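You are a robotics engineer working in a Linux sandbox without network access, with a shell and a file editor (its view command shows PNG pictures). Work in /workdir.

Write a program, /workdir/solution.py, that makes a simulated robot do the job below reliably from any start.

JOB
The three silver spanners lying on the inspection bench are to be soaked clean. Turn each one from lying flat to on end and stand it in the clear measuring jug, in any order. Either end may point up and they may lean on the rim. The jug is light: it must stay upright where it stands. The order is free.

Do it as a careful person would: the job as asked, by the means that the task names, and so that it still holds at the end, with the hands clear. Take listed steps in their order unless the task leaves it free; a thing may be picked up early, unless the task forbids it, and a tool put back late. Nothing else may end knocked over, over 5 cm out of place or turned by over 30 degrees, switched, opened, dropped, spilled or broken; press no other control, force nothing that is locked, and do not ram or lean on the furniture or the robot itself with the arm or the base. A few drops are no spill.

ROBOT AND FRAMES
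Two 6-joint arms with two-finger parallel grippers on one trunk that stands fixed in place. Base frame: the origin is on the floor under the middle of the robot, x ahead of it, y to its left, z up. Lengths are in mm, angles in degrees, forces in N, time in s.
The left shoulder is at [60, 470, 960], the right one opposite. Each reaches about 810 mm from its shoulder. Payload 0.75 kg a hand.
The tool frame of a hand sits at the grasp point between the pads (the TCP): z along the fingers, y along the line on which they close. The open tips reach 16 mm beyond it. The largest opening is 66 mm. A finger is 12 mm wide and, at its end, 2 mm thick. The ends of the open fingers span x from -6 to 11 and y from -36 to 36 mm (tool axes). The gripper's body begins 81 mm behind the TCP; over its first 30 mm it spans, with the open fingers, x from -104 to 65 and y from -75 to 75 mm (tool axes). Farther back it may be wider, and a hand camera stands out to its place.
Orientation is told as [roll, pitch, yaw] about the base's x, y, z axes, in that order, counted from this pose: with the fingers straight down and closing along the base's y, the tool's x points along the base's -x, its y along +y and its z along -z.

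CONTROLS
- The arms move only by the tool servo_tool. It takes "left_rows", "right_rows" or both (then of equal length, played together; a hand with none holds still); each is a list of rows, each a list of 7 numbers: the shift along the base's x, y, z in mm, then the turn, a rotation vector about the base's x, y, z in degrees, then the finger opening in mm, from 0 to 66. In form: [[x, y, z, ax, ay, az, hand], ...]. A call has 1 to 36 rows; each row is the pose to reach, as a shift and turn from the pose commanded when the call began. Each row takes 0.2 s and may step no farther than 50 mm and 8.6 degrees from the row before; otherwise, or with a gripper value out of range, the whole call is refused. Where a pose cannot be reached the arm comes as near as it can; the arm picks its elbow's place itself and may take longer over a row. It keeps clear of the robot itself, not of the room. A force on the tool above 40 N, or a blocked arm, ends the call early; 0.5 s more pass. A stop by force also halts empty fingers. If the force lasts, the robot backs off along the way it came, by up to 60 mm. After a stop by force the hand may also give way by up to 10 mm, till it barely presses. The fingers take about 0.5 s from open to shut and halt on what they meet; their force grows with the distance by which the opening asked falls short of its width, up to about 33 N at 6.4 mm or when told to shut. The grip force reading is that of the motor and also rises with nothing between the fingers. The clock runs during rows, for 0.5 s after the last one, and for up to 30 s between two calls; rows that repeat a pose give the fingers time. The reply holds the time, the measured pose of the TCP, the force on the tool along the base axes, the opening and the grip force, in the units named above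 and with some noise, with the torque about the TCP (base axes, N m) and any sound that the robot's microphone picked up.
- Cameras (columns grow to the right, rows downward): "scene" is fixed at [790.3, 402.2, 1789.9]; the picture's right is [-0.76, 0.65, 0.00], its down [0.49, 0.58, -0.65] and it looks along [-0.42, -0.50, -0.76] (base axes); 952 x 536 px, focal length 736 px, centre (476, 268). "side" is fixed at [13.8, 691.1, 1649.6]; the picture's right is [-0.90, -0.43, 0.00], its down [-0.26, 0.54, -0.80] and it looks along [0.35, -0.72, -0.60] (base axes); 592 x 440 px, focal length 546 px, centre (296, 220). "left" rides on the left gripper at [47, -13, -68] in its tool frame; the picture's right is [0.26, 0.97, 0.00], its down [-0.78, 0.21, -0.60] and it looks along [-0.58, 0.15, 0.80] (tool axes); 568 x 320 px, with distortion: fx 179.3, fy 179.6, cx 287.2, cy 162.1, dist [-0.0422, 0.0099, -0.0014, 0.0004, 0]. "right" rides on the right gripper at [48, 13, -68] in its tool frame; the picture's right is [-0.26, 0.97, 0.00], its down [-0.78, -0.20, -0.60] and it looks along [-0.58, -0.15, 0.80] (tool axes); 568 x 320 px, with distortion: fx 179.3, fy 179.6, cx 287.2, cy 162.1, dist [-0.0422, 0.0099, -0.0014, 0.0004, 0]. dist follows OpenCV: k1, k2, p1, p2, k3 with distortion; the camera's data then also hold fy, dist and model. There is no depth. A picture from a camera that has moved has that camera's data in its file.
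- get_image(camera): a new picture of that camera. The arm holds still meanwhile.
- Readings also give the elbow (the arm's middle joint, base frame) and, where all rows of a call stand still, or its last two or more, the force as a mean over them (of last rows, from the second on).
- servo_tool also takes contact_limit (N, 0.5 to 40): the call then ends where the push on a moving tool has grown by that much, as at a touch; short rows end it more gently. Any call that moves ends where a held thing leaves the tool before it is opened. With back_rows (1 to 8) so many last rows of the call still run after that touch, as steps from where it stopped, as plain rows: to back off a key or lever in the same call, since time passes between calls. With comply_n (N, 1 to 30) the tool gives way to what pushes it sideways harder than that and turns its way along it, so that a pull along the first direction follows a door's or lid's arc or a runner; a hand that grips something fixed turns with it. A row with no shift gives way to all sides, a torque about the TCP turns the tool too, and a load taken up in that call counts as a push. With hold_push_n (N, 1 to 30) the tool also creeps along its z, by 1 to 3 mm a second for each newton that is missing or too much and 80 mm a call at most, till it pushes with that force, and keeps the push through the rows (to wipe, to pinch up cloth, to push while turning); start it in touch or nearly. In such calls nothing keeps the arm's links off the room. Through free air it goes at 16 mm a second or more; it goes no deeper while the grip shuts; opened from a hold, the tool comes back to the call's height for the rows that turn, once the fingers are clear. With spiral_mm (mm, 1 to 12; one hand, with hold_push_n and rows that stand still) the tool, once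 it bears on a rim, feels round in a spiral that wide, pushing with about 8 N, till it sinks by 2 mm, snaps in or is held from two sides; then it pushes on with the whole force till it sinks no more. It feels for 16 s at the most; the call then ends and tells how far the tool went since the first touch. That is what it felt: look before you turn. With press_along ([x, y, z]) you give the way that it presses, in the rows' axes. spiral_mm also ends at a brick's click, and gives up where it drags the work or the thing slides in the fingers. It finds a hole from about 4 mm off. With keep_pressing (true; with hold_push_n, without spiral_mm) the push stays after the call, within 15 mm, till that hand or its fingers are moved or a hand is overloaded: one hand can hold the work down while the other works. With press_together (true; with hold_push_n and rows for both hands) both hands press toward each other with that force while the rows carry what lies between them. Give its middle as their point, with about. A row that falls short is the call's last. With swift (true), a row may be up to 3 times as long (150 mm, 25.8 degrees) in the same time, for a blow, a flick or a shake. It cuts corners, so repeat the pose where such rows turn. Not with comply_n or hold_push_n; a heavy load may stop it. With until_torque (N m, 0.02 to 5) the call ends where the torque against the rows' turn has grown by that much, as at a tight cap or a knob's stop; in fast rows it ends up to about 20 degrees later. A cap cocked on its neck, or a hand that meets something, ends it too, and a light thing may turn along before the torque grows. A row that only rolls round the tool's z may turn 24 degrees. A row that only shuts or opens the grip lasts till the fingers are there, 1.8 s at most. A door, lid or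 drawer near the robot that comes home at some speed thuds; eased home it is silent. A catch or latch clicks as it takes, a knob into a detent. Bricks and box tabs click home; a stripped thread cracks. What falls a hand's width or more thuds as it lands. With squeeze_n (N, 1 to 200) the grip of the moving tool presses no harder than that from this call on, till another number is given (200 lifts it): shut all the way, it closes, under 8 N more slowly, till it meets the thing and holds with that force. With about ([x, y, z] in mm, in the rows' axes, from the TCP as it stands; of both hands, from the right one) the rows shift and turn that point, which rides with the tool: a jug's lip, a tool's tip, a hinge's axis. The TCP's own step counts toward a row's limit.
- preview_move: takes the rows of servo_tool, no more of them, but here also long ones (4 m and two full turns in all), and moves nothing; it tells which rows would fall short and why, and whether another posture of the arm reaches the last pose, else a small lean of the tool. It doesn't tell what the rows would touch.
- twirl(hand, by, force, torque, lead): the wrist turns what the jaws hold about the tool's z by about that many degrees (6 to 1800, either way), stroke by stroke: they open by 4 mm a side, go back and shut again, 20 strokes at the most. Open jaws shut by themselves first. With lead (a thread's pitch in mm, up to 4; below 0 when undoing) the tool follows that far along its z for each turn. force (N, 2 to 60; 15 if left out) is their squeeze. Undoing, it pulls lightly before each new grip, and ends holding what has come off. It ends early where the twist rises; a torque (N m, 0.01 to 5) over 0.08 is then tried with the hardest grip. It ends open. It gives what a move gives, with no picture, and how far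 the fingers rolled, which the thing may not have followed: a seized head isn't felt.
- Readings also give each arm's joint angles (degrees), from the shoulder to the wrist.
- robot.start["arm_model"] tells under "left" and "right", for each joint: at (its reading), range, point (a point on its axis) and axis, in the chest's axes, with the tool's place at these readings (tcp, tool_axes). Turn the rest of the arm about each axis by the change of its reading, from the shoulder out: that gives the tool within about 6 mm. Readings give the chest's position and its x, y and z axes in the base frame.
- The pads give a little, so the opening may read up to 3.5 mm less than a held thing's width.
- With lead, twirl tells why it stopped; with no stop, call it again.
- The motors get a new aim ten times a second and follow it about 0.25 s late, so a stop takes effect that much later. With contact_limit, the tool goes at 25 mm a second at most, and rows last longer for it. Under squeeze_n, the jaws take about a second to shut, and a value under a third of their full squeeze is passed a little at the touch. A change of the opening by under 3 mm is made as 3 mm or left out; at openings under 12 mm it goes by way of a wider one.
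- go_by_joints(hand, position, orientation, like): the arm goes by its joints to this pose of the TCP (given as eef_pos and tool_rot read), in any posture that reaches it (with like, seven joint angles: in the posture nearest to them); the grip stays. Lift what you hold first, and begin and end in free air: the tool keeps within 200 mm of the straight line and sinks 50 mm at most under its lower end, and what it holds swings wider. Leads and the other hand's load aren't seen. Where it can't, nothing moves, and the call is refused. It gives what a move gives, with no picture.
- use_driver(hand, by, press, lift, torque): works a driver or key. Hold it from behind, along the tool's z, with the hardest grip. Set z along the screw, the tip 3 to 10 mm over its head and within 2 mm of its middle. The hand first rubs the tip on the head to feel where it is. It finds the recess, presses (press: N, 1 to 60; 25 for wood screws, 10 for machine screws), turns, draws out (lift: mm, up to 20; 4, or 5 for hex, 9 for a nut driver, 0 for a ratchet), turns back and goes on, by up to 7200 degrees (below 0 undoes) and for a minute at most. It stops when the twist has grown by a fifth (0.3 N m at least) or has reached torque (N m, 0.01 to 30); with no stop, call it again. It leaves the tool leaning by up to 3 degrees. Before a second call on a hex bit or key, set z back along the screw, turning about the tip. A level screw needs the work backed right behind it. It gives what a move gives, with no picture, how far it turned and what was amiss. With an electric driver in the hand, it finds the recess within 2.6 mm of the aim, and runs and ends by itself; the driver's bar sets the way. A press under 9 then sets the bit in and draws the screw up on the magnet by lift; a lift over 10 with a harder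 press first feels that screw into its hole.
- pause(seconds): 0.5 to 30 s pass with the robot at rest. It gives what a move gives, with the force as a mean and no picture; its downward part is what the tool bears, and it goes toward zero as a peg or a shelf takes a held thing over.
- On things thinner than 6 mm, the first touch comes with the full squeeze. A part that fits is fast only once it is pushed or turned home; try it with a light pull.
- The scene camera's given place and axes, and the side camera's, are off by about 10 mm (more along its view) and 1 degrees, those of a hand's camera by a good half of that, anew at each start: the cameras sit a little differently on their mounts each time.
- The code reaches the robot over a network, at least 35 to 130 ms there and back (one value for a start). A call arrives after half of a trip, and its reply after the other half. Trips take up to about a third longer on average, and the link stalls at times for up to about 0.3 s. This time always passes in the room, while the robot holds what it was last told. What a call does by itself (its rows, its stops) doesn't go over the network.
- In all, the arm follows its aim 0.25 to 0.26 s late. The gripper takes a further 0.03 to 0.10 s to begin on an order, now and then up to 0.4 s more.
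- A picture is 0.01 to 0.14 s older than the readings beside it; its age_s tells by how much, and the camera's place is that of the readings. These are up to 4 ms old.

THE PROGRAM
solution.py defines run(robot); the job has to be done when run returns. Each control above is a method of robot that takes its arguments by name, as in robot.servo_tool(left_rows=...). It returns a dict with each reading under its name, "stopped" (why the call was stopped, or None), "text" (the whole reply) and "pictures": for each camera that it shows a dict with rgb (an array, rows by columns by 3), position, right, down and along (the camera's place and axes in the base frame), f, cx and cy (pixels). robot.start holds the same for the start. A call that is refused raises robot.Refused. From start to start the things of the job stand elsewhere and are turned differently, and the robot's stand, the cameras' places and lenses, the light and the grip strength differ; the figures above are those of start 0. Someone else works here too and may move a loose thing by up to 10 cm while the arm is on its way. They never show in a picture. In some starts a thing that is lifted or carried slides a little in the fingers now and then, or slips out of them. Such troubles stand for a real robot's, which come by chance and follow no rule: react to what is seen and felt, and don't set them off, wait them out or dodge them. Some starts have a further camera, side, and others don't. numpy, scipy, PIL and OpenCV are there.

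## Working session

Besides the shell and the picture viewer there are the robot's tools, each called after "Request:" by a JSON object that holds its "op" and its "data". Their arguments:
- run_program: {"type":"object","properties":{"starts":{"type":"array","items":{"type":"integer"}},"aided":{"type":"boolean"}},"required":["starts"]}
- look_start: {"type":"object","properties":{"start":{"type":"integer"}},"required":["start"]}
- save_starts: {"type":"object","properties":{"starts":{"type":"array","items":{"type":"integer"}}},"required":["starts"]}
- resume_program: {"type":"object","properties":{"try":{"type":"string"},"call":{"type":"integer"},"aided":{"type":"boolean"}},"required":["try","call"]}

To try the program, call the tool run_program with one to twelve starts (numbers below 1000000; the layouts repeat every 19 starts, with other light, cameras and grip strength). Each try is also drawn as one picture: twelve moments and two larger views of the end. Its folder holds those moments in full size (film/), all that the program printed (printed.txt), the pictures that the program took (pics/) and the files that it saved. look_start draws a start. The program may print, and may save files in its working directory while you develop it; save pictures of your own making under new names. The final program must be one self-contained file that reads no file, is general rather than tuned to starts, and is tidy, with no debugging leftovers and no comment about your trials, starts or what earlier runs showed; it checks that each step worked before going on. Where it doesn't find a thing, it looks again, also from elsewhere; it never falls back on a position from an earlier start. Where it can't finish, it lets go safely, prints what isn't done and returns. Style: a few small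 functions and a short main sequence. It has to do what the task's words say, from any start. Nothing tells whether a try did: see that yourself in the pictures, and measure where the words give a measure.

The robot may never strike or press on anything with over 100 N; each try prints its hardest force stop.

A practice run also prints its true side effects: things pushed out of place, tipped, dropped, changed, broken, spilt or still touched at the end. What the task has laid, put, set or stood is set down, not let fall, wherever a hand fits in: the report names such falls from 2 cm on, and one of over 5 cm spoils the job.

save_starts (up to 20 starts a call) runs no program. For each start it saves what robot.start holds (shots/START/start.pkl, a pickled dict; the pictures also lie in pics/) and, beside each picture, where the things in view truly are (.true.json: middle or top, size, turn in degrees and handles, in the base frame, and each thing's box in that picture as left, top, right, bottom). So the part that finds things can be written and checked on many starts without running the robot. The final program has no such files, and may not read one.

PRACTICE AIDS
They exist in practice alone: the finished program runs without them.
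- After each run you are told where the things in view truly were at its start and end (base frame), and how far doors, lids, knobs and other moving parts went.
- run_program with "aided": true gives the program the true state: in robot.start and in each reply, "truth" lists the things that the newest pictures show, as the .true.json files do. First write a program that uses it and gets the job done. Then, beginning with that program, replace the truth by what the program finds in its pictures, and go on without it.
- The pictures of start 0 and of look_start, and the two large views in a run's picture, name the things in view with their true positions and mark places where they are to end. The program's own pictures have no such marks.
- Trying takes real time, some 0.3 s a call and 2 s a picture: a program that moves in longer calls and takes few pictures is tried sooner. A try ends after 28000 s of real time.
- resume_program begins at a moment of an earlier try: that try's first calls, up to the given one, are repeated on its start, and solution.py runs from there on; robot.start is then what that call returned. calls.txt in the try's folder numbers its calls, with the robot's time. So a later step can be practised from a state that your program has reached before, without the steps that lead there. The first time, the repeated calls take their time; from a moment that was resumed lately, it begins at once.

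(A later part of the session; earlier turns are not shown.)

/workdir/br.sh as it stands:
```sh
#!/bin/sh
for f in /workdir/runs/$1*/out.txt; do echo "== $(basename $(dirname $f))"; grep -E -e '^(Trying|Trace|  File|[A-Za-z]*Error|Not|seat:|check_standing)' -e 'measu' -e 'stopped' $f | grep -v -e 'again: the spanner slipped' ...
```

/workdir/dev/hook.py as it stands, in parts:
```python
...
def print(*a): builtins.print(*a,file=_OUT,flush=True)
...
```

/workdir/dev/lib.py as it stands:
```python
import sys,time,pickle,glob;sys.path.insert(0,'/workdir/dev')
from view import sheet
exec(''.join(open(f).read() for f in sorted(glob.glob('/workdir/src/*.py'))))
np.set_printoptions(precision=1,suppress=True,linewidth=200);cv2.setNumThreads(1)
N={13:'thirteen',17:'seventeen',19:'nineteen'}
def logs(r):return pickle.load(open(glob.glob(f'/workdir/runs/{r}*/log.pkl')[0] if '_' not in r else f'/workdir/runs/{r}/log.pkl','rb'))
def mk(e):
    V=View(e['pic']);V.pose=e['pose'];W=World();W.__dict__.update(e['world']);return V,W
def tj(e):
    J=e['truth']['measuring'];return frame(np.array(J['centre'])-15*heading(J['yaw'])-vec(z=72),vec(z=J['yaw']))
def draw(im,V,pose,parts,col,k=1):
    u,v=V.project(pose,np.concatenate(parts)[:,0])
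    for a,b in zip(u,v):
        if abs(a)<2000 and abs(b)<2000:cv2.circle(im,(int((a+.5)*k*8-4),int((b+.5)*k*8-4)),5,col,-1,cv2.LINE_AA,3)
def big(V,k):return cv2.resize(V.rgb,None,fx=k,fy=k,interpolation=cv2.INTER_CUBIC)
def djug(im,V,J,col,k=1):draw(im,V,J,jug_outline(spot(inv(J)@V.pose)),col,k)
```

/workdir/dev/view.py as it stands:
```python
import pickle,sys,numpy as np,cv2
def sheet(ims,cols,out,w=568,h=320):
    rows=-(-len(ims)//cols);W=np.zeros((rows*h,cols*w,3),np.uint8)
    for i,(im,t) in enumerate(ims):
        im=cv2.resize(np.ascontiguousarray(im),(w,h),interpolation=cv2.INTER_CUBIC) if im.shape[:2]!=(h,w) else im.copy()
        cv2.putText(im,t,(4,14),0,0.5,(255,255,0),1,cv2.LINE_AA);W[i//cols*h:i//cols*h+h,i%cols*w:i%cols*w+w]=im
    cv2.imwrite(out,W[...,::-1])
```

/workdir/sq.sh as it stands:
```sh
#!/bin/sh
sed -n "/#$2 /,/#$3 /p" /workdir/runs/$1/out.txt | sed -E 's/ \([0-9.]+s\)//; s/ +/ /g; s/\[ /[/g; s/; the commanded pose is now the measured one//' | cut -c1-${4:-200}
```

Request:
{"op": "run_program", "data": {"starts": [330,331,332,333,334,335,336,337], "aided": true}}

```text
start 330: the program ran to its end; ended at 326 s after 167 calls; force stops 0; side effects: none; picture: runs/035_start330/film.png
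truly, at the start (base frame, mm): nineteen millimetre spanner middle [390.0, 150.0, 865.0], turned -90.0 degrees; measuring jug middle [515.0, 110.0, 932.0], turned 0.0 degrees; seventeen millimetre spanner middle [330.0, 150.0, 865.0], turned -90.0 degrees; thirteen millimetre spanner middle [270.0, 150.0, 864.0], turned -90.0 degrees; press lever middle [402.0, 456.0, 1180.0], turned to -0.0 degrees (shut 0.0, open 100.0); press ram middle [360.0, 400.0, 1052.0], slid to -0.0 (shut 0.0, open 60.0); steel end plug middle [500.0, 320.0, 871.0], turned -90.0 degrees; steel end plug middle [510.0, 390.0, 871.0], turned -20.0 degrees; steel end plug middle [495.0, 465.0, 871.0], turned 50.0 degrees
truly, at the end (base frame, mm): nineteen millimetre spanner middle [525.0, 105.0, 968.0], turned 173.0 degrees; measuring jug middle [523.0, 107.0, 932.0], turned 0.0 degrees; seventeen millimetre spanner middle [516.0, 91.0, 950.0], turned 153.0 degrees; thirteen millimetre spanner middle [517.0, 95.0, 940.0], turned 179.0 degrees; press lever middle [402.0, 456.0, 1180.0], turned to -0.0 degrees (shut 0.0, open 100.0); press ram middle [360.0, 400.0, 1052.0], slid to -0.0 (shut 0.0, open 60.0); oil can middle [360.0, 700.0, 953.0], turned -15.0 degrees; steel end plug middle [495.0, 465.0, 871.0], turned 50.0 degrees
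truly, parts that move: press lever turns from 0 (shut) to 100 (open) degrees: -0 at the start, -0 to -0 on the way, -0 at the end; press ram slides from 0 (shut) to 60 (open) mm: -0 at the start, -0 to -0 on the way, -0 at the end; jaw drawer slides from 0 (shut) to 380 (open) mm: 0 at the start, 0 to 0 on the way, 0 at the end

start 331: the program ran to its end; ended at 356 s after 176 calls; force stops 0; side effects: none; picture: runs/035_start331/film.png
truly, at the start (base frame, mm): nineteen millimetre spanner middle [440.0, -50.0, 865.0], turned -90.0 degrees; measuring jug middle [565.0, -90.0, 932.0], turned 0.0 degrees; seventeen millimetre spanner middle [380.0, -50.0, 865.0], turned -90.0 degrees; thirteen millimetre spanner middle [320.0, -50.0, 864.0], turned -90.0 degrees; press lever middle [452.0, 256.0, 1180.0], turned to -0.0 degrees (shut 0.0, open 100.0); oil can middle [410.0, 500.0, 953.0], turned -15.0 degrees; press ram middle [410.0, 200.0, 1052.0], slid to -0.0 (shut 0.0, open 60.0); oil pad tin middle [585.0, 510.0, 870.0], turned -90.0 degrees; rubber stamp middle [600.0, 380.0, 899.0], turned -10.0 degrees
truly, at the end (base frame, mm): nineteen millimetre spanner middle [552.0, -77.0, 961.0], turned 28.0 degrees; measuring jug middle [560.0, -89.0, 932.0], turned -3.0 degrees; seventeen millimetre spanner middle [558.0, -75.0, 955.0], turned 0.0 degrees; thirteen millimetre spanner middle [562.0, -95.0, 940.0], turned 42.0 degrees; oil can middle [410.0, 500.0, 953.0], turned -15.0 degrees; press lever middle [452.0, 256.0, 1180.0], turned to -0.0 degrees (shut 0.0, open 100.0); press ram middle [410.0, 200.0, 1052.0], slid to -0.0 (shut 0.0, open 60.0)
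truly, parts that move: press lever turns from 0 (shut) to 100 (open) degrees: -0 at the start, -0 to -0 on the way, -0 at the end; press ram slides from 0 (shut) to 60 (open) mm: -0 at the start, -0 to -0 on the way, -0 at the end; jaw drawer slides from 0 (shut) to 380 (open) mm: 0 at the start, 0 to 0 on the way, 0 at the end

start 332: the program ran to its end; ended at 337 s after 173 calls; force stops 0; side effects: none; picture: runs/035_start332/film.png
truly, at the start (base frame, mm): nineteen millimetre spanner middle [390.0, -50.0, 865.0], turned -90.0 degrees; measuring jug middle [515.0, -90.0, 932.0], turned 0.0 degrees; seventeen millimetre spanner middle [330.0, -50.0, 865.0], turned -90.0 degrees; thirteen millimetre spanner middle [270.0, -50.0, 864.0], turned -90.0 degrees; press lever middle [402.0, 256.0, 1180.0], turned to -0.0 degrees (shut 0.0, open 100.0); oil can middle [360.0, 500.0, 953.0], turned -15.0 degrees; press ram middle [360.0, 200.0, 1052.0], slid to -0.0 (shut 0.0, open 60.0); oil pad tin middle [535.0, 510.0, 870.0], turned -90.0 degrees; rubber stamp middle [550.0, 380.0, 899.0], turned -10.0 degrees; degreaser spray bottle trigger middle [680.0, 551.0, 1040.0], turned to -0.0 degrees (shut 0.0, open 20.0); steel end plug middle [495.0, 265.0, 871.0], turned 50.0 degrees
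truly, at the end (base frame, mm): nineteen millimetre spanner middle [516.0, -95.0, 960.0], turned 16.0 degrees; measuring jug middle [515.0, -90.0, 932.0], turned 0.0 degrees; seventeen millimetre spanner middle [516.0, -84.0, 952.0], turned -9.0 degrees; thirteen millimetre spanner middle [522.0, -89.0, 943.0], turned 49.0 degrees; oil can middle [360.0, 500.0, 953.0], turned -15.0 degrees; press lever middle [402.0, 256.0, 1180.0], turned to -0.0 degrees (shut 0.0, open 100.0); press ram middle [360.0, 200.0, 1052.0], slid to -0.0 (shut 0.0, open 60.0)
truly, parts that move: press lever turns from 0 (shut) to 100 (open) degrees: -0 at the start, -0 to -0 on the way, -0 at the end; press ram slides from 0 (shut) to 60 (open) mm: -0 at the start, -0 to -0 on the way, -0 at the end; degreaser spray bottle trigger turns from 0 (shut) to 20 (open) degrees: -0 at the start, -0 to -0 on the way, -0 at the end; jaw drawer slides from 0 (shut) to 380 (open) mm: 0 at the start, 0 to 0 on the way, 0 at the end

start 333: the program ran to its end; ended at 484 s after 235 calls; force stops 0; side effects: none; picture: runs/035_start333/film.png
truly, at the start (base frame, mm): nineteen millimetre spanner middle [440.0, 50.0, 865.0], turned -90.0 degrees; measuring jug middle [565.0, 10.0, 932.0], turned 0.0 degrees; seventeen millimetre spanner middle [380.0, 50.0, 865.0], turned -90.0 degrees; thirteen millimetre spanner middle [320.0, 50.0, 864.0], turned -90.0 degrees; press lever middle [452.0, 356.0, 1180.0], turned to -0.0 degrees (shut 0.0, open 100.0); press ram middle [410.0, 300.0, 1052.0], slid to -0.0 (shut 0.0, open 60.0); oil can middle [410.0, 600.0, 953.0], turned -15.0 degrees; steel end plug middle [545.0, 365.0, 871.0], turned 50.0 degrees; rubber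 stamp middle [600.0, 480.0, 899.0], turned -10.0 degrees; steel end plug middle [560.0, 290.0, 871.0], turned -20.0 degrees; oil pad tin middle [585.0, 610.0, 870.0], turned -90.0 degrees
truly, at the end (base frame, mm): nineteen millimetre spanner middle [566.0, 9.0, 958.0], turned 157.0 degrees; measuring jug middle [562.0, 8.0, 932.0], turned 4.0 degrees; seventeen millimetre spanner middle [551.0, -16.0, 952.0], turned 142.0 degrees; thirteen millimetre spanner middle [564.0, 9.0, 940.0], turned 129.0 degrees; press lever middle [452.0, 356.0, 1180.0], turned to -0.0 degrees (shut 0.0, open 100.0); press ram middle [410.0, 300.0, 1052.0], slid to -0.0 (shut 0.0, open 60.0); oil can middle [410.0, 600.0, 953.0], turned -15.0 degrees
truly, parts that move: press lever turns from 0 (shut) to 100 (open) degrees: -0 at the start, -0 to -0 on the way, -0 at the end; press ram slides from 0 (shut) to 60 (open) mm: -0 at the start, -0 to -0 on the way, -0 at the end; jaw drawer slides from 0 (shut) to 380 (open) mm: 0 at the start, 0 to 0 on the way, 0 at the end

start 334: the program ran to its end; ended at 380 s after 187 calls; force stops 0; side effects: none; picture: runs/035_start334/film.png
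truly, at the start (base frame, mm): nineteen millimetre spanner middle [390.0, 0.0, 865.0], turned -90.0 degrees; measuring jug middle [515.0, -40.0, 932.0], turned 0.0 degrees; seventeen millimetre spanner middle [330.0, 0.0, 865.0], turned -90.0 degrees; thirteen millimetre spanner middle [270.0, 0.0, 864.0], turned -90.0 degrees; press lever middle [402.0, 306.0, 1180.0], turned to -0.0 degrees (shut 0.0, open 100.0); press ram middle [360.0, 250.0, 1052.0], slid to -0.0 (shut 0.0, open 60.0); oil can middle [360.0, 550.0, 953.0], turned -15.0 degrees; rubber stamp middle [550.0, 430.0, 899.0], turned -10.0 degrees; steel end plug middle [495.0, 315.0, 871.0], turned 50.0 degrees; oil pad tin middle [535.0, 560.0, 870.0], turned -90.0 degrees; degreaser spray bottle trigger middle [680.0, 601.0, 1040.0], turned to -0.0 degrees (shut 0.0, open 20.0); steel end plug middle [510.0, 240.0, 871.0], turned -20.0 degrees; degreaser spray bottle middle [680.0, 570.0, 972.0], turned -90.0 degrees
truly, at the end (base frame, mm): nineteen millimetre spanner middle [517.0, -53.0, 961.0], turned 24.0 degrees; measuring jug middle [510.0, -43.0, 932.0], turned -3.0 degrees; seventeen millimetre spanner middle [508.0, -36.0, 952.0], turned 4.0 degrees; thirteen millimetre spanner middle [513.0, -41.0, 942.0], turned 48.0 degrees; press lever middle [402.0, 306.0, 1180.0], turned to -0.0 degrees (shut 0.0, open 100.0); press ram middle [360.0, 250.0, 1052.0], slid to -0.0 (shut 0.0, open 60.0); oil can middle [360.0, 550.0, 953.0], turned -15.0 degrees
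truly, parts that move: press lever turns from 0 (shut) to 100 (open) degrees: -0 at the start, -0 to -0 on the way, -0 at the end; press ram slides from 0 (shut) to 60 (open) mm: -0 at the start, -0 to -0 on the way, -0 at the end; degreaser spray bottle trigger turns from 0 (shut) to 20 (open) degrees: -0 at the start, -0 to -0 on the way, -0 at the end; jaw drawer slides from 0 (shut) to 380 (open) mm: 0 at the start, 0 to 0 on the way, 0 at the end

start 335: the program ran to its end; ended at 371 s after 193 calls; force stops 1, the hardest at 40 N; side effects: none; picture: runs/035_start335/film.png
truly, at the start (base frame, mm): nineteen millimetre spanner middle [440.0, -50.0, 865.0], turned -90.0 degrees; measuring jug middle [565.0, -90.0, 932.0], turned 0.0 degrees; seventeen millimetre spanner middle [380.0, -50.0, 865.0], turned -90.0 degrees; thirteen millimetre spanner middle [320.0, -50.0, 864.0], turned -90.0 degrees; press lever middle [452.0, 256.0, 1180.0], turned to -0.0 degrees (shut 0.0, open 100.0); oil can middle [410.0, 500.0, 953.0], turned -15.0 degrees; press ram middle [410.0, 200.0, 1052.0], slid to -0.0 (shut 0.0, open 60.0); oil pad tin middle [585.0, 510.0, 870.0], turned -90.0 degrees; rubber stamp middle [600.0, 380.0, 899.0], turned -10.0 degrees
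truly, at the end (base frame, mm): nineteen millimetre spanner middle [553.0, -87.0, 964.0], turned 73.0 degrees; measuring jug middle [558.0, -91.0, 932.0], turned -5.0 degrees; seventeen millimetre spanner middle [550.0, -66.0, 954.0], turned 17.0 degrees; thirteen millimetre spanner middle [549.0, -87.0, 939.0], turned 26.0 degrees; oil can middle [410.0, 500.0, 953.0], turned -15.0 degrees; press lever middle [452.0, 256.0, 1180.0], turned to -0.0 degrees (shut 0.0, open 100.0); press ram middle [410.0, 200.0, 1052.0], slid to -0.0 (shut 0.0, open 60.0)
truly, parts that move: press lever turns from 0 (shut) to 100 (open) degrees: -0 at the start, -0 to -0 on the way, -0 at the end; press ram slides from 0 (shut) to 60 (open) mm: -0 at the start, -0 to -0 on the way, -0 at the end; jaw drawer slides from 0 (shut) to 380 (open) mm: 0 at the start, 0 to 0 on the way, 0 at the end

start 336: the program ran to its end; ended at 432 s after 211 calls; force stops 0; side effects: none; picture: runs/035_start336/film.png
truly, at the start (base frame, mm): nineteen millimetre spanner middle [390.0, 150.0, 865.0], turned -90.0 degrees; measuring jug middle [515.0, 110.0, 932.0], turned 0.0 degrees; seventeen millimetre spanner middle [330.0, 150.0, 865.0], turned -90.0 degrees; thirteen millimetre spanner middle [270.0, 150.0, 864.0], turned -90.0 degrees; press ram middle [360.0, 400.0, 1052.0], slid to -0.0 (shut 0.0, open 60.0); press lever middle [402.0, 456.0, 1180.0], turned to -0.0 degrees (shut 0.0, open 100.0); steel end plug middle [500.0, 320.0, 871.0], turned -90.0 degrees; steel end plug middle [510.0, 390.0, 871.0], turned -20.0 degrees; steel end plug middle [495.0, 465.0, 871.0], turned 50.0 degrees
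truly, at the end (base frame, mm): nineteen millimetre spanner middle [510.0, 104.0, 958.0], turned 166.0 degrees; measuring jug middle [514.0, 109.0, 932.0], turned -1.0 degrees; seventeen millimetre spanner middle [518.0, 111.0, 950.0], turned 154.0 degrees; thirteen millimetre spanner middle [504.0, 88.0, 942.0], turned 166.0 degrees; press lever middle [402.0, 456.0, 1180.0], turned to -0.0 degrees (shut 0.0, open 100.0); press ram middle [360.0, 400.0, 1052.0], slid to -0.0 (shut 0.0, open 60.0); oil can middle [360.0, 700.0, 953.0], turned -15.0 degrees; steel end plug middle [495.0, 465.0, 871.0], turned 50.0 degrees
truly, parts that move: press ram slides from 0 (shut) to 60 (open) mm: -0 at the start, -0 to -0 on the way, -0 at the end; press lever turns from 0 (shut) to 100 (open) degrees: -0 at the start, -0 to -0 on the way, -0 at the end; jaw drawer slides from 0 (shut) to 380 (open) mm: 0 at the start, 0 to 0 on the way, 0 at the end

start 337: the program ran to its end; ended at 356 s after 179 calls; force stops 0; side effects: none; picture: runs/035_start337/film.png
truly, at the start (base frame, mm): nineteen millimetre spanner middle [440.0, -50.0, 865.0], turned -90.0 degrees; measuring jug middle [565.0, -90.0, 932.0], turned 0.0 degrees; seventeen millimetre spanner middle [380.0, -50.0, 865.0], turned -90.0 degrees; thirteen millimetre spanner middle [320.0, -50.0, 864.0], turned -90.0 degrees; press lever middle [452.0, 256.0, 1180.0], turned to -0.0 degrees (shut 0.0, open 100.0); oil can middle [410.0, 500.0, 953.0], turned -15.0 degrees; press ram middle [410.0, 200.0, 1052.0], slid to -0.0 (shut 0.0, open 60.0); oil pad tin middle [585.0, 510.0, 870.0], turned -90.0 degrees; rubber stamp middle [600.0, 380.0, 899.0], turned -10.0 degrees
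truly, at the end (base frame, mm): nineteen millimetre spanner middle [564.0, -98.0, 962.0], turned 28.0 degrees; measuring jug middle [561.0, -92.0, 932.0], turned 2.0 degrees; seventeen millimetre spanner middle [563.0, -86.0, 951.0], turned -11.0 degrees; thirteen millimetre spanner middle [569.0, -86.0, 944.0], turned 56.0 degrees; oil can middle [410.0, 500.0, 953.0], turned -15.0 degrees; press lever middle [452.0, 256.0, 1180.0], turned to -0.0 degrees (shut 0.0, open 100.0); press ram middle [410.0, 200.0, 1052.0], slid to -0.0 (shut 0.0, open 60.0)
truly, parts that move: press lever turns from 0 (shut) to 100 (open) degrees: -0 at the start, -0 to -0 on the way, -0 at the end; press ram slides from 0 (shut) to 60 (open) mm: -0 at the start, -0 to -0 on the way, -0 at the end; jaw drawer slides from 0 (shut) to 380 (open) mm: 0 at the start, 0 to 0 on the way, 0 at the end
```

```bash
cd /workdir && ./br.sh 035
```

```text
== 035_start330
!spanner has moved;seat high -11 true 3.0; #58 stand/withdraw [measu [515 109 932] y0 t0 z0];fs 13:1;seat high -4 true 3.0;fs 13:6 17:3; #146 lower/seat [measu [521 108 933] y1 t1 z-1];seat high 1 true 17.0; #149 withdraw/set_jaws [measu [522 107 933] y1 t1 z-2]; #150 stand/withdraw [measu [523 107 932] y0 t0 z0];fs 13:17 17:11 19:24;
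== 035_start331
!spanner has moved;seat high -10 true 2.0;fs 13:3;seat high -4 true 4.0; #95 withdraw/set_jaws [measu [560 -89 932] y-3 t0 z0];fs 13:2 17:7;seat high -2 true 3.0;fs 13:3 17:8 19:10;
== 035_start332
seat high 2 true 2.0;fs 13:3;seat high 3 true 3.0;fs 13:2 17:5;!spanner is not between the fingers as planned;seat high 2 true 4.0;fs 13:3 17:4 19:8;
== 035_start333
seat high -6 true 3.0; #37 stand/withdraw [measu [565 11 932] y1 t0 z0];fs 13:2; #60 next_step/withdraw SLIP [seven [389 57 865] y-93 t1 z-2]; #90 stand/lower [measu [563 10 932] y2 t0 z0]; #91 lower/seat [measu [561 9 932] y4 t0 z0];seat high 2 true 4.0;fs 13:2 17:3; #121 lay_down/reach SLIP [ninet [441 44 865] y-76 t1 z-2]; #141 lay_down/reach SLIP [ninet [431 40 865] y-86 t1 z-2];!spanner is not between the fingers as planned;seat high 6 true 2.0;fs 13:2 17:3 19:5;
== 035_start334
seat high -3 true 2.0;fs 13:2;!spanner has moved;seat high -4 true 3.0; #89 withdraw/set_jaws [measu [512 -43 932] y-3 t0 z0] [degre [680 570 972] y-90 t0 z0];fs 13:11 17:5;seat high 20 true 24.0;!spanner did not reach the jug's floor;seat high -1 true 4.0;fs 13:9 17:12 19:8;
== 035_start335
 #15 grasp/pinch STOP 40 N ;seat high -4 true 3.0;fs 13:3;seat high -1 true 4.0; #95 withdraw/set_jaws [measu [558 -91 932] y-5 t0 z0];fs 13:2 17:5;!spanner is not between the fingers as planned;seat high -1 true 3.0;fs 13:11 17:7 19:19;
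== 035_start336
!spanner sits badly in the fingers;seat high -13 true 3.0; #64 withdraw/set_jaws [measu [514 109 933] y0 t0 z0];fs 13:4;seat high -1 true 4.0;fs 13:2 17:3; #138 lay_down/reach SLIP ;seat high 0 true 3.0;fs 13:3 17:4 19:7;
== 035_start337
 #18 next_step/withdraw SLIP [thirt [314 -54 864] y-91 t1 z-2];seat high -4 true 3.0;fs 13:2;seat high -4 true 3.0; #97 withdraw/set_jaws [measu [563 -89 932] y-1 t0 z0];fs 13:2 17:5;seat high -5 true 4.0; #162 withdraw/set_jaws [measu [561 -92 932] y2 t0 z0];fs 13:3 17:3 19:12;
```

Request:
{"op": "run_program", "data": {"starts": [338,339,340,341,342,343,344,345,346,347,348,351], "aided": true}}

```text
start 338: the program ran to its end; ended at 386 s after 188 calls; force stops 2, the hardest at 40 N; side effects: none; picture: runs/036_start338/film.png
truly, at the start (base frame, mm): nineteen millimetre spanner middle [440.0, -50.0, 865.0], turned -90.0 degrees; measuring jug middle [565.0, -90.0, 932.0], turned 0.0 degrees; seventeen millimetre spanner middle [380.0, -50.0, 865.0], turned -90.0 degrees; thirteen millimetre spanner middle [320.0, -50.0, 864.0], turned -90.0 degrees; press lever middle [452.0, 256.0, 1180.0], turned to -0.0 degrees (shut 0.0, open 100.0); oil can middle [410.0, 500.0, 953.0], turned -15.0 degrees; press ram middle [410.0, 200.0, 1052.0], slid to -0.0 (shut 0.0, open 60.0); oil pad tin middle [585.0, 510.0, 870.0], turned -90.0 degrees; rubber stamp middle [600.0, 380.0, 899.0], turned -10.0 degrees
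truly, at the end (base frame, mm): nineteen millimetre spanner middle [573.0, -98.0, 965.0], turned 38.0 degrees; measuring jug middle [565.0, -90.0, 932.0], turned 0.0 degrees; seventeen millimetre spanner middle [560.0, -82.0, 951.0], turned 35.0 degrees; thirteen millimetre spanner middle [561.0, -81.0, 940.0], turned -21.0 degrees; oil can middle [410.0, 500.0, 953.0], turned -15.0 degrees; press lever middle [452.0, 256.0, 1180.0], turned to -0.0 degrees (shut 0.0, open 100.0); press ram middle [410.0, 200.0, 1052.0], slid to -0.0 (shut 0.0, open 60.0)
truly, parts that move: press lever turns from 0 (shut) to 100 (open) degrees: -0 at the start, -0 to -0 on the way, -0 at the end; press ram slides from 0 (shut) to 60 (open) mm: -0 at the start, -0 to -0 on the way, -0 at the end; jaw drawer slides from 0 (shut) to 380 (open) mm: 0 at the start, 0 to 0 on the way, 0 at the end

start 339: the program ran to its end; ended at 380 s after 187 calls; force stops 0; side effects: none; picture: runs/036_start339/film.png
truly, at the start (base frame, mm): nineteen millimetre spanner middle [490.0, 100.0, 865.0], turned -90.0 degrees; measuring jug middle [615.0, 60.0, 932.0], turned 0.0 degrees; seventeen millimetre spanner middle [430.0, 100.0, 865.0], turned -90.0 degrees; thirteen millimetre spanner middle [370.0, 100.0, 864.0], turned -90.0 degrees; press ram middle [460.0, 350.0, 1052.0], slid to -0.0 (shut 0.0, open 60.0); press lever middle [502.0, 406.0, 1180.0], turned to -0.0 degrees (shut 0.0, open 100.0); steel end plug middle [600.0, 270.0, 871.0], turned -90.0 degrees
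truly, at the end (base frame, mm): nineteen millimetre spanner middle [612.0, 56.0, 959.0], turned 160.0 degrees; measuring jug middle [615.0, 60.0, 932.0], turned 0.0 degrees; seventeen millimetre spanner middle [613.0, 41.0, 952.0], turned 164.0 degrees; thirteen millimetre spanner middle [616.0, 70.0, 940.0], turned 150.0 degrees; press ram middle [460.0, 350.0, 1052.0], slid to -0.0 (shut 0.0, open 60.0); press lever middle [502.0, 406.0, 1180.0], turned to -0.0 degrees (shut 0.0, open 100.0); oil can middle [460.0, 650.0, 953.0], turned -15.0 degrees
truly, parts that move: press ram slides from 0 (shut) to 60 (open) mm: -0 at the start, -0 to -0 on the way, -0 at the end; press lever turns from 0 (shut) to 100 (open) degrees: -0 at the start, -0 to -0 on the way, -0 at the end; jaw drawer slides from 0 (shut) to 380 (open) mm: 0 at the start, 0 to 0 on the way, 0 at the end

start 340: the program ran to its end; ended at 319 s after 170 calls; force stops 0; side effects: none; picture: runs/036_start340/film.png
truly, at the start (base frame, mm): nineteen millimetre spanner middle [440.0, -50.0, 865.0], turned -90.0 degrees; measuring jug middle [565.0, -90.0, 932.0], turned 0.0 degrees; seventeen millimetre spanner middle [380.0, -50.0, 865.0], turned -90.0 degrees; thirteen millimetre spanner middle [320.0, -50.0, 864.0], turned -90.0 degrees; press lever middle [452.0, 256.0, 1180.0], turned to -0.0 degrees (shut 0.0, open 100.0); oil can middle [410.0, 500.0, 953.0], turned -15.0 degrees; press ram middle [410.0, 200.0, 1052.0], slid to -0.0 (shut 0.0, open 60.0); oil pad tin middle [585.0, 510.0, 870.0], turned -90.0 degrees; rubber stamp middle [600.0, 380.0, 899.0], turned -10.0 degrees
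truly, at the end (base frame, mm): nineteen millimetre spanner middle [562.0, -83.0, 959.0], turned 17.0 degrees; measuring jug middle [564.0, -90.0, 932.0], turned 0.0 degrees; seventeen millimetre spanner middle [565.0, -82.0, 951.0], turned 59.0 degrees; thirteen millimetre spanner middle [571.0, -75.0, 944.0], turned -13.0 degrees; oil can middle [410.0, 500.0, 953.0], turned -15.0 degrees; press lever middle [452.0, 256.0, 1180.0], turned to -0.0 degrees (shut 0.0, open 100.0); press ram middle [410.0, 200.0, 1052.0], slid to -0.0 (shut 0.0, open 60.0)
truly, parts that move: press lever turns from 0 (shut) to 100 (open) degrees: -0 at the start, -0 to -0 on the way, -0 at the end; press ram slides from 0 (shut) to 60 (open) mm: -0 at the start, -0 to -0 on the way, -0 at the end; jaw drawer slides from 0 (shut) to 380 (open) mm: 0 at the start, 0 to 0 on the way, 0 at the end

start 341: the program ran to its end; ended at 287 s after 143 calls; force stops 0; side effects: none; picture: runs/036_start341/film.png
truly, at the start (base frame, mm): nineteen millimetre spanner middle [390.0, 150.0, 865.0], turned -90.0 degrees; measuring jug middle [515.0, 110.0, 932.0], turned 0.0 degrees; seventeen millimetre spanner middle [330.0, 150.0, 865.0], turned -90.0 degrees; thirteen millimetre spanner middle [270.0, 150.0, 864.0], turned -90.0 degrees; press ram middle [360.0, 400.0, 1052.0], slid to -0.0 (shut 0.0, open 60.0); press lever middle [402.0, 456.0, 1180.0], turned to -0.0 degrees (shut 0.0, open 100.0); steel end plug middle [500.0, 320.0, 871.0], turned -90.0 degrees; steel end plug middle [510.0, 390.0, 871.0], turned -20.0 degrees; steel end plug middle [495.0, 465.0, 871.0], turned 50.0 degrees
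truly, at the end (base frame, mm): nineteen millimetre spanner middle [524.0, 123.0, 961.0], turned 164.0 degrees; measuring jug middle [510.0, 111.0, 932.0], turned 4.0 degrees; seventeen millimetre spanner middle [507.0, 89.0, 952.0], turned 163.0 degrees; thirteen millimetre spanner middle [523.0, 113.0, 945.0], turned 148.0 degrees; press lever middle [402.0, 456.0, 1180.0], turned to -0.0 degrees (shut 0.0, open 100.0); press ram middle [360.0, 400.0, 1052.0], slid to -0.0 (shut 0.0, open 60.0); oil can middle [360.0, 700.0, 953.0], turned -15.0 degrees; steel end plug middle [495.0, 465.0, 871.0], turned 50.0 degrees
truly, parts that move: press ram slides from 0 (shut) to 60 (open) mm: -0 at the start, -0 to -0 on the way, -0 at the end; press lever turns from 0 (shut) to 100 (open) degrees: -0 at the start, -0 to -0 on the way, -0 at the end; jaw drawer slides from 0 (shut) to 380 (open) mm: 0 at the start, 0 to 0 on the way, 0 at the end; toggle clamp bar turns from -3 (shut) to 100 (open) degrees: 81.1 at the start, 81.1 to 81.1 on the way, 81.1 at the end; toggle clamp link turns from -170 (shut) to 15 (open) degrees: -116.5 at the start, -116.5 to -116.5 on the way, -116.5 at the end

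start 342: the program ran to its end; ended at 355 s after 179 calls; force stops 0; side effects: none; picture: runs/036_start342/film.png
truly, at the start (base frame, mm): nineteen millimetre spanner middle [440.0, -50.0, 865.0], turned -90.0 degrees; measuring jug middle [565.0, -90.0, 932.0], turned 0.0 degrees; seventeen millimetre spanner middle [380.0, -50.0, 865.0], turned -90.0 degrees; thirteen millimetre spanner middle [320.0, -50.0, 864.0], turned -90.0 degrees; press lever middle [452.0, 256.0, 1180.0], turned to -0.0 degrees (shut 0.0, open 100.0); oil can middle [410.0, 500.0, 953.0], turned -15.0 degrees; press ram middle [410.0, 200.0, 1052.0], slid to -0.0 (shut 0.0, open 60.0); oil pad tin middle [585.0, 510.0, 870.0], turned -90.0 degrees; rubber stamp middle [600.0, 380.0, 899.0], turned -10.0 degrees; steel end plug middle [545.0, 265.0, 871.0], turned 50.0 degrees
truly, at the end (base frame, mm): nineteen millimetre spanner middle [571.0, -101.0, 962.0], turned 21.0 degrees; measuring jug middle [564.0, -90.0, 932.0], turned 0.0 degrees; seventeen millimetre spanner middle [563.0, -84.0, 952.0], turned -1.0 degrees; thirteen millimetre spanner middle [569.0, -92.0, 940.0], turned 60.0 degrees; oil can middle [410.0, 500.0, 953.0], turned -15.0 degrees; press lever middle [452.0, 256.0, 1180.0], turned to -0.0 degrees (shut 0.0, open 100.0); press ram middle [410.0, 200.0, 1052.0], slid to -0.0 (shut 0.0, open 60.0)
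truly, parts that move: press lever turns from 0 (shut) to 100 (open) degrees: -0 at the start, -0 to -0 on the way, -0 at the end; press ram slides from 0 (shut) to 60 (open) mm: -0 at the start, -0 to -0 on the way, -0 at the end; jaw drawer slides from 0 (shut) to 380 (open) mm: 0 at the start, 0 to 0 on the way, 0 at the end

start 343: the program ran to its end; ended at 437 s after 221 calls; force stops 0; side effects: jug was pushed out of place; picture: runs/036_start343/film.png
truly, at the start (base frame, mm): nineteen millimetre spanner middle [390.0, 0.0, 865.0], turned -90.0 degrees; measuring jug middle [515.0, -40.0, 932.0], turned 0.0 degrees; seventeen millimetre spanner middle [330.0, 0.0, 865.0], turned -90.0 degrees; thirteen millimetre spanner middle [270.0, 0.0, 864.0], turned -90.0 degrees; press lever middle [402.0, 306.0, 1180.0], turned to -0.0 degrees (shut 0.0, open 100.0); press ram middle [360.0, 250.0, 1052.0], slid to -0.0 (shut 0.0, open 60.0); oil can middle [360.0, 550.0, 953.0], turned -15.0 degrees; rubber stamp middle [550.0, 430.0, 899.0], turned -10.0 degrees; steel end plug middle [495.0, 315.0, 871.0], turned 50.0 degrees; oil pad tin middle [535.0, 560.0, 870.0], turned -90.0 degrees; degreaser spray bottle trigger middle [680.0, 601.0, 1040.0], turned to -0.0 degrees (shut 0.0, open 20.0); steel end plug middle [510.0, 240.0, 871.0], turned -20.0 degrees; degreaser spray bottle middle [680.0, 570.0, 972.0], turned -90.0 degrees
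truly, at the end (base frame, mm): nineteen millimetre spanner middle [542.0, -62.0, 959.0], turned 21.0 degrees; measuring jug middle [543.0, -83.0, 932.0], turned 8.0 degrees; seventeen millimetre spanner middle [541.0, -105.0, 957.0], turned 162.0 degrees; thirteen millimetre spanner middle [545.0, -78.0, 940.0], turned 141.0 degrees; press lever middle [402.0, 306.0, 1180.0], turned to -0.0 degrees (shut 0.0, open 100.0); press ram middle [360.0, 250.0, 1052.0], slid to -0.0 (shut 0.0, open 60.0); oil can middle [360.0, 550.0, 953.0], turned -15.0 degrees
truly, parts that move: press lever turns from 0 (shut) to 100 (open) degrees: -0 at the start, -0 to -0 on the way, -0 at the end; press ram slides from 0 (shut) to 60 (open) mm: -0 at the start, -0 to -0 on the way, -0 at the end; degreaser spray bottle trigger turns from 0 (shut) to 20 (open) degrees: -0 at the start, -0 to -0 on the way, -0 at the end; jaw drawer slides from 0 (shut) to 380 (open) mm: 0 at the start, 0 to 0 on the way, 0 at the end

start 344: the program ran to its end; ended at 331 s after 175 calls; force stops 0; side effects: none; picture: runs/036_start344/film.png
truly, at the start (base frame, mm): nineteen millimetre spanner middle [417.0, -205.0, 865.0], turned -135.0 degrees; measuring jug middle [477.0, -321.0, 932.0], turned -45.0 degrees; seventeen millimetre spanner middle [375.0, -163.0, 865.0], turned -135.0 degrees; thirteen millimetre spanner middle [332.0, -120.0, 864.0], turned -135.0 degrees; press ram middle [573.0, -7.0, 1052.0], slid to -0.0 (shut 0.0, open 60.0)
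truly, at the end (base frame, mm): nineteen millimetre spanner middle [479.0, -310.0, 958.0], turned -176.0 degrees; measuring jug middle [477.0, -322.0, 932.0], turned -45.0 degrees; seventeen millimetre spanner middle [489.0, -319.0, 953.0], turned 24.0 degrees; thirteen millimetre spanner middle [483.0, -286.0, 947.0], turned 22.0 degrees
truly, parts that move: press ram slides from 0 (shut) to 60 (open) mm: -0 at the start, -0 to -0 on the way, -0 at the end; jaw drawer slides from 0 (shut) to 380 (open) mm: 0 at the start, 0 to 0 on the way, 0 at the end; press lever turns from 0 (shut) to 100 (open) degrees: -0 at the start, -0 to -0 on the way, -0 at the end

start 345: the program ran to its end; ended at 303 s after 161 calls; force stops 0; side effects: none; picture: runs/036_start345/film.png
truly, at the start (base frame, mm): nineteen millimetre spanner middle [417.0, -205.0, 865.0], turned -135.0 degrees; measuring jug middle [477.0, -321.0, 932.0], turned -45.0 degrees; seventeen millimetre spanner middle [375.0, -163.0, 865.0], turned -135.0 degrees; thirteen millimetre spanner middle [332.0, -120.0, 864.0], turned -135.0 degrees
truly, at the end (base frame, mm): nineteen millimetre spanner middle [478.0, -304.0, 958.0], turned -165.0 degrees; measuring jug middle [477.0, -321.0, 932.0], turned -45.0 degrees; seventeen millimetre spanner middle [492.0, -314.0, 953.0], turned 38.0 degrees; thirteen millimetre spanner middle [479.0, -281.0, 947.0], turned 35.0 degrees
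truly, parts that move: press ram slides from 0 (shut) to 60 (open) mm: -0 at the start, -0 to -0 on the way, -0 at the end; jaw drawer slides from 0 (shut) to 380 (open) mm: 0 at the start, 0 to 0 on the way, 0 at the end; press lever turns from 0 (shut) to 100 (open) degrees: -0 at the start, -0 to -0 on the way, -0 at the end

start 346: the program ran to its end; ended at 421 s after 213 calls; force stops 0; side effects: none; picture: runs/036_start346/film.png
truly, at the start (base frame, mm): nineteen millimetre spanner middle [490.0, 50.0, 865.0], turned -90.0 degrees; measuring jug middle [615.0, 10.0, 932.0], turned 0.0 degrees; seventeen millimetre spanner middle [430.0, 50.0, 865.0], turned -90.0 degrees; thirteen millimetre spanner middle [370.0, 50.0, 864.0], turned -90.0 degrees; press ram middle [460.0, 300.0, 1052.0], slid to -0.0 (shut 0.0, open 60.0); press lever middle [502.0, 356.0, 1180.0], turned to -0.0 degrees (shut 0.0, open 100.0)
truly, at the end (base frame, mm): nineteen millimetre spanner middle [416.0, 96.0, 878.0], turned -88.0 degrees; measuring jug middle [613.0, 14.0, 932.0], turned 1.0 degrees; seventeen millimetre spanner middle [619.0, 19.0, 951.0], turned 162.0 degrees; thirteen millimetre spanner middle [618.0, -8.0, 946.0], turned 169.0 degrees; press ram middle [460.0, 300.0, 1052.0], slid to -0.0 (shut 0.0, open 60.0); press lever middle [502.0, 356.0, 1180.0], turned to -0.0 degrees (shut 0.0, open 100.0); oil can middle [460.0, 600.0, 953.0], turned -15.0 degrees
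truly, parts that move: press ram slides from 0 (shut) to 60 (open) mm: -0 at the start, -0 to -0 on the way, -0 at the end; press lever turns from 0 (shut) to 100 (open) degrees: -0 at the start, -0 to -0 on the way, -0 at the end; jaw drawer slides from 0 (shut) to 380 (open) mm: 0 at the start, 0 to 0 on the way, 0 at the end; toggle clamp bar turns from -3 (shut) to 100 (open) degrees: 81.1 at the start, 81.1 to 81.1 on the way, 81.1 at the end; toggle clamp link turns from -170 (shut) to 15 (open) degrees: -116.5 at the start, -116.5 to -116.5 on the way, -116.5 at the end

start 347: the program ran to its end; ended at 426 s after 232 calls; force stops 0; side effects: none; picture: runs/036_start347/film.png
truly, at the start (base frame, mm): nineteen millimetre spanner middle [417.0, -205.0, 865.0], turned -135.0 degrees; measuring jug middle [477.0, -321.0, 932.0], turned -45.0 degrees; seventeen millimetre spanner middle [375.0, -163.0, 865.0], turned -135.0 degrees; thirteen millimetre spanner middle [332.0, -120.0, 864.0], turned -135.0 degrees
truly, at the end (base frame, mm): nineteen millimetre spanner middle [464.0, -289.0, 959.0], turned -124.0 degrees; measuring jug middle [476.0, -321.0, 932.0], turned -45.0 degrees; seventeen millimetre spanner middle [477.0, -317.0, 951.0], turned -31.0 degrees; thirteen millimetre spanner middle [480.0, -314.0, 940.0], turned 46.0 degrees
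truly, parts that move: press ram slides from 0 (shut) to 60 (open) mm: -0 at the start, -0 to -0 on the way, -0 at the end; press lever turns from 0 (shut) to 100 (open) degrees: -0 at the start, -0 to -0 on the way, -0 at the end; jaw drawer slides from 0 (shut) to 380 (open) mm: 0 at the start, 0 to 0 on the way, 0 at the end

start 348: the program ran to its end; ended at 322 s after 160 calls; force stops 0; side effects: none; picture: runs/036_start348/film.png
truly, at the start (base frame, mm): nineteen millimetre spanner middle [440.0, 0.0, 865.0], turned -90.0 degrees; measuring jug middle [565.0, -40.0, 932.0], turned 0.0 degrees; seventeen millimetre spanner middle [380.0, 0.0, 865.0], turned -90.0 degrees; thirteen millimetre spanner middle [320.0, 0.0, 864.0], turned -90.0 degrees; press lever middle [452.0, 306.0, 1180.0], turned to -0.0 degrees (shut 0.0, open 100.0); press ram middle [410.0, 250.0, 1052.0], slid to -0.0 (shut 0.0, open 60.0); oil can middle [410.0, 550.0, 953.0], turned -15.0 degrees; rubber stamp middle [600.0, 430.0, 899.0], turned -10.0 degrees; steel end plug middle [545.0, 315.0, 871.0], turned 50.0 degrees; oil pad tin middle [585.0, 560.0, 870.0], turned -90.0 degrees
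truly, at the end (base frame, mm): nineteen millimetre spanner middle [567.0, -40.0, 958.0], turned 18.0 degrees; measuring jug middle [565.0, -40.0, 932.0], turned 0.0 degrees; seventeen millimetre spanner middle [561.0, -29.0, 952.0], turned 70.0 degrees; thirteen millimetre spanner middle [555.0, -21.0, 941.0], turned 9.0 degrees; press lever middle [452.0, 306.0, 1180.0], turned to -0.0 degrees (shut 0.0, open 100.0); press ram middle [410.0, 250.0, 1052.0], slid to -0.0 (shut 0.0, open 60.0); oil can middle [410.0, 550.0, 953.0], turned -15.0 degrees
truly, parts that move: press lever turns from 0 (shut) to 100 (open) degrees: -0 at the start, -0 to -0 on the way, -0 at the end; press ram slides from 0 (shut) to 60 (open) mm: -0 at the start, -0 to -0 on the way, -0 at the end; jaw drawer slides from 0 (shut) to 380 (open) mm: 0 at the start, 0 to 0 on the way, 0 at the end

start 351: the program ran to its end; ended at 328 s after 166 calls; force stops 0; side effects: none; picture: runs/036_start351/film.png
truly, at the start (base frame, mm): nineteen millimetre spanner middle [390.0, -50.0, 865.0], turned -90.0 degrees; measuring jug middle [515.0, -90.0, 932.0], turned 0.0 degrees; seventeen millimetre spanner middle [330.0, -50.0, 865.0], turned -90.0 degrees; thirteen millimetre spanner middle [270.0, -50.0, 864.0], turned -90.0 degrees; press lever middle [402.0, 256.0, 1180.0], turned to -0.0 degrees (shut 0.0, open 100.0); oil can middle [360.0, 500.0, 953.0], turned -15.0 degrees; press ram middle [360.0, 200.0, 1052.0], slid to -0.0 (shut 0.0, open 60.0); oil pad tin middle [535.0, 510.0, 870.0], turned -90.0 degrees; rubber stamp middle [550.0, 380.0, 899.0], turned -10.0 degrees; degreaser spray bottle trigger middle [680.0, 551.0, 1040.0], turned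 to -0.0 degrees (shut 0.0, open 20.0); steel end plug middle [495.0, 265.0, 871.0], turned 50.0 degrees
truly, at the end (base frame, mm): nineteen millimetre spanner middle [511.0, -85.0, 959.0], turned 12.0 degrees; measuring jug middle [513.0, -92.0, 932.0], turned 2.0 degrees; seventeen millimetre spanner middle [519.0, -95.0, 952.0], turned 36.0 degrees; thirteen millimetre spanner middle [514.0, -89.0, 940.0], turned 72.0 degrees; oil can middle [360.0, 500.0, 953.0], turned -15.0 degrees; press lever middle [402.0, 256.0, 1180.0], turned to -0.0 degrees (shut 0.0, open 100.0); press ram middle [360.0, 200.0, 1052.0], slid to -0.0 (shut 0.0, open 60.0)
truly, parts that move: press lever turns from 0 (shut) to 100 (open) degrees: -0 at the start, -0 to -0 on the way, -0 at the end; press ram slides from 0 (shut) to 60 (open) mm: -0 at the start, -0 to -0 on the way, -0 at the end; degreaser spray bottle trigger turns from 0 (shut) to 20 (open) degrees: -0 at the start, -0 to -0 on the way, -0 at the end; jaw drawer slides from 0 (shut) to 380 (open) mm: 0 at the start, 0 to 0 on the way, 0 at the end
```

```bash
cd /workdir && ./br.sh 036
```

```text
== 036_start338
 #15 grasp/pinch STOP 40 N ; #31 grasp/pinch STOP 40 N ;seat high -1 true 2.0;fs 13:2;seat high 0 true 3.0;fs 13:2 17:6;seat high -0 true 4.0;fs 13:3 17:4 19:12;
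== 036_start339
!spanner has moved;seat high -4 true 3.0;fs 13:1;seat high 0 true 2.0;fs 13:2 17:5;seat high 1 true 7.0;fs 13:3 17:3 19:15;
== 036_start340
seat high -2 true 2.0;fs 13:4;seat high -3 true 2.0;fs 13:5 17:5;seat high -4 true 4.0;fs 13:4 17:2 19:8;
== 036_start341
!spanner has moved;seat high -1 true 2.0;fs 13:2;seat high 0 true 3.0;fs 13:2 17:3; #123 lower/seat [measu [512 111 932] y2 t0 z0]; #125 lower/seat [measu [510 111 932] y4 t0 z0];seat high -5 true 3.0;fs 13:3 17:2 19:6;
== 036_start342
seat high -5 true 2.0;fs 13:2;seat high -1 true 3.0;fs 13:7 17:4; #128 next_step/withdraw SLIP [ninet [376 -40 865] y-99 t1 z-2];seat high -0 true 4.0;fs 13:7 17:8 19:10;
== 036_start343
seat high -13 true 2.0; #40 stand/withdraw [measu [515 -38 932] y2 t0 z0];fs 13:2; #109 lower/seat [measu [513 -37 932] y0 t0 z0];seat high -12 true 2.0;fs 13:3 17:2; #177 stand/lower [measu [514 -38 932] y1 t0 z0]; #178 stand/lower [measu [518 -52 932] y10 t0 z0];seat high 12 true 20.0;!spanner did not reach the jug's floor; #198 stand/lower [measu [524 -60 932] y11 t0 z0]; #199 stand/lower [measu [526 -66 932] y11 t0 z0]; #200 stand/lower [measu [545 -84 932] y7 t0 z0]; #202 lower/seat [measu [544 -83 932] y8 t0 z0];seat high 14 true 17.0; #204 withdraw/set_jaws [measu [543 -81 934] y8 t1 z-1]; #205 stand/withdraw [measu [543 -83 932] y8 t0 z0];fs 13:2 17:13 19:26;
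== 036_start344
!spanner has moved;seat high -2 true 6.0;fs 13:2;seat high 2 true 1.0;fs 13:3 17:2;seat high 1 true 3.0;fs 13:7 17:3 19:11;
== 036_start345
seat high -5 true 3.0;fs 13:2;seat high 5 true 2.0;fs 13:3 17:2;seat high -1 true 2.0;fs 13:3 17:3 19:12;
== 036_start346
seat high -9 true 2.0; #39 stand/withdraw [measu [613 14 932] y1 t0 z0];fs 13:2;seat high -7 true 2.0;fs 13:2 17:3;!spanner has moved; #118 next_step/line_up SLIP [ninet [416 96 878] y-88 t90 z-8];!spanner is not between the fingers as planned;!spanner is not where it was;Not done, or not seen to be: standing the 19 mm spanner in the jug;
== 036_start347
seat high 3 true 2.0;fs 13:2; #74 stand/lower SLIP [seven [475 -322 951] y-29 t124 z3] [thirt [480 -313 939] y47 t57 z2];!jug is not in sight;!spanner is not where it was;seat high 4 true 4.0;fs 13:3 17:39 19:5;Not done, or not seen to be: standing the 17 mm spanner in the jug;
== 036_start348
seat high -4 true 3.0;fs 13:3;seat high 2 true 5.0;fs 13:2 17:6;seat high -1 true 5.0;fs 13:3 17:7 19:8;
== 036_start351
seat high -1 true 2.0;fs 13:3;seat high 3 true 3.0; #82 withdraw/set_jaws [measu [513 -92 932] y2 t0 z0];fs 13:2 17:2;seat high 2 true 4.0;fs 13:4 17:3 19:7;
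```

```bash
cd /workdir && ./sq.sh 036_start343 173 180 | cut -c1-175; ./sq.sh 036_start343 193 201 | cut -c1-175; cd dev; python3 - <<'E'
from lib import *
for r in ('036_start343','036_start346'):
    print([(i,e['n'],e['who'].split('/')[0][:6]) for i,e in enumerate(logs(r)) if e['n']>(168 if '343' in r else 117)][:9])
E
```

```text
 #173 358s lower/reach r n2 d[0 8 6 1 -1 -4 0] p[471 -44 1172] F[-11 -16 -11] o20.3 [ninet [487 -42 1141] y104 t89 z172]
 #174 360s stand/lower r n6 d[7 3 -54 -1 4 0 0] p[476 -40 1125] F[1 3 6] o20.3 [ninet [491 -38 1094] y49 t86 z125]
 #175 361s stand/lower r n1 d[1 -2 -8 -1 1 0 0] p[477 -41 1117] F[1 4 6] o20.3 [ninet [491 -39 1086] y47 t86 z117]
 #176 363s stand/lower r n6 d[21 13 -50 -3 6 0 0] p[493 -26 1062] F[-15 -16 -8] o20.3 [ninet [502 -26 1031] y31 t76 z64]
 #177 364s stand/lower r n1 d[5 -1 0 0 0 0 0] p[498 -27 1062] F[-10 -9 -3] o20.3 [ninet [506 -27 1030] y30 t75 z64] [measu [514 -38 932] y1 t0 z0] [seven [502 -63 953] y141 t5
 #178 365s stand/lower r n4 d[7 3 -36 -2 3 0 0] p[505 -24 1028] F[-13 -13 -5] o20.3 [ninet [512 -26 996] y30 t71 z32] [measu [518 -52 932] y10 t0 z0] [seven [512 -78 953] y151
 #179 368s lower/seat r n9 d[5 3 -35 -1 3 0 0] p[513 -21 1017] F[-6 -4 10] o20.3 [ninet [517 -23 986] y28 t67 z25] [seven [513 -79 954] y152 t62 z1] [thirt [517 -50 939] y141 
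 #180 369s lower/seat r n2 d[0 0 25 0 0 0 0] p[511 -24 1010] F[-16 -17 -8] o20.3 [ninet [514 -27 979] y30 t63 z20] [seven [514 -80 956] y158 t74 z-1] [thirt [516 -51 939] y142
 #193 393s lower/reach r n1 d[-9 -2 0 0 0 0 0] p[476 -70 1177] F[14 15 2] o20.3 [ninet [494 -67 1149] y-151 t92 z181]
 #194 394s lower/reach r n1 d[-2 -2 -5 -1 0 0 0] p[473 -73 1172] F[12 15 1] o20.3 [ninet [491 -70 1145] y-169 t91 z176]
 #195 396s stand/lower r n6 d[7 9 -55 -3 2 0 0] p[473 -73 1139] F[1 1 5] o20.3 [ninet [490 -71 1111] y98 t89 z142]
 #196 397s stand/lower r n3 d[7 9 -21 -1 1 0 0] p[478 -66 1109] F[-10 -14 -3] o20.3 [ninet [495 -65 1081] y65 t87 z112]
 #197 398s stand/lower r n1 d[1 1 0 0 0 0 0] p[478 -63 1108] F[-11 -13 -5] o20.3 [ninet [495 -62 1079] y68 t87 z111]
 #198 400s stand/lower r n6 d[37 8 -41 -6 4 -1 0] p[512 -51 1069] F[-14 -14 -4] o20.3 [ninet [525 -53 1039] y55 t81 z70] [measu [524 -60 932] y11 t0 z0] [seven [520 -89 956] y
 #199 401s stand/lower r n1 d[3 -4 -2 -1 0 -1 0] p[514 -54 1068] F[-12 -12 -5] o20.3 [ninet [527 -56 1038] y58 t80 z69] [measu [526 -66 932] y11 t0 z0] [seven [522 -95 956] y1
 #200 402s stand/lower r n5 d[5 7 -42 -4 3 -1 0] p[522 -51 1025] F[-13 -15 -2] o20.3 [ninet [534 -55 995] y57 t76 z27] [measu [545 -84 932] y7 t0 z0] [seven [539 -112 956] y15
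 #201 405s lower/seat r n9 d[1 9 -34 -2 2 0 0] p[524 -42 1014] F[-7 -11 6] o20.3 [ninet [535 -48 984] y58 t72 z18] [seven [539 -113 956] y155 t69 z-1] [thirt [544 -82 939] y13
[(29, 169, 'check_'), (30, 172, 'next_s'), (31, 181, 'lower'), (32, 184, 'next_s'), (33, 187, 'check_'), (34, 192, 'next_s'), (35, 203, 'lower'), (36, 212, 'check_'), (37, 220, 'next_s')]
[(23, 123, 'choose'), (24, 127, 'choose'), (25, 132, 'look_c'), (26, 138, 'grasp'), (27, 144, 'choose'), (28, 147, 'look_c'), (29, 153, 'grasp'), (30, 159, 'choose'), (31, 162, 'choose')]
```

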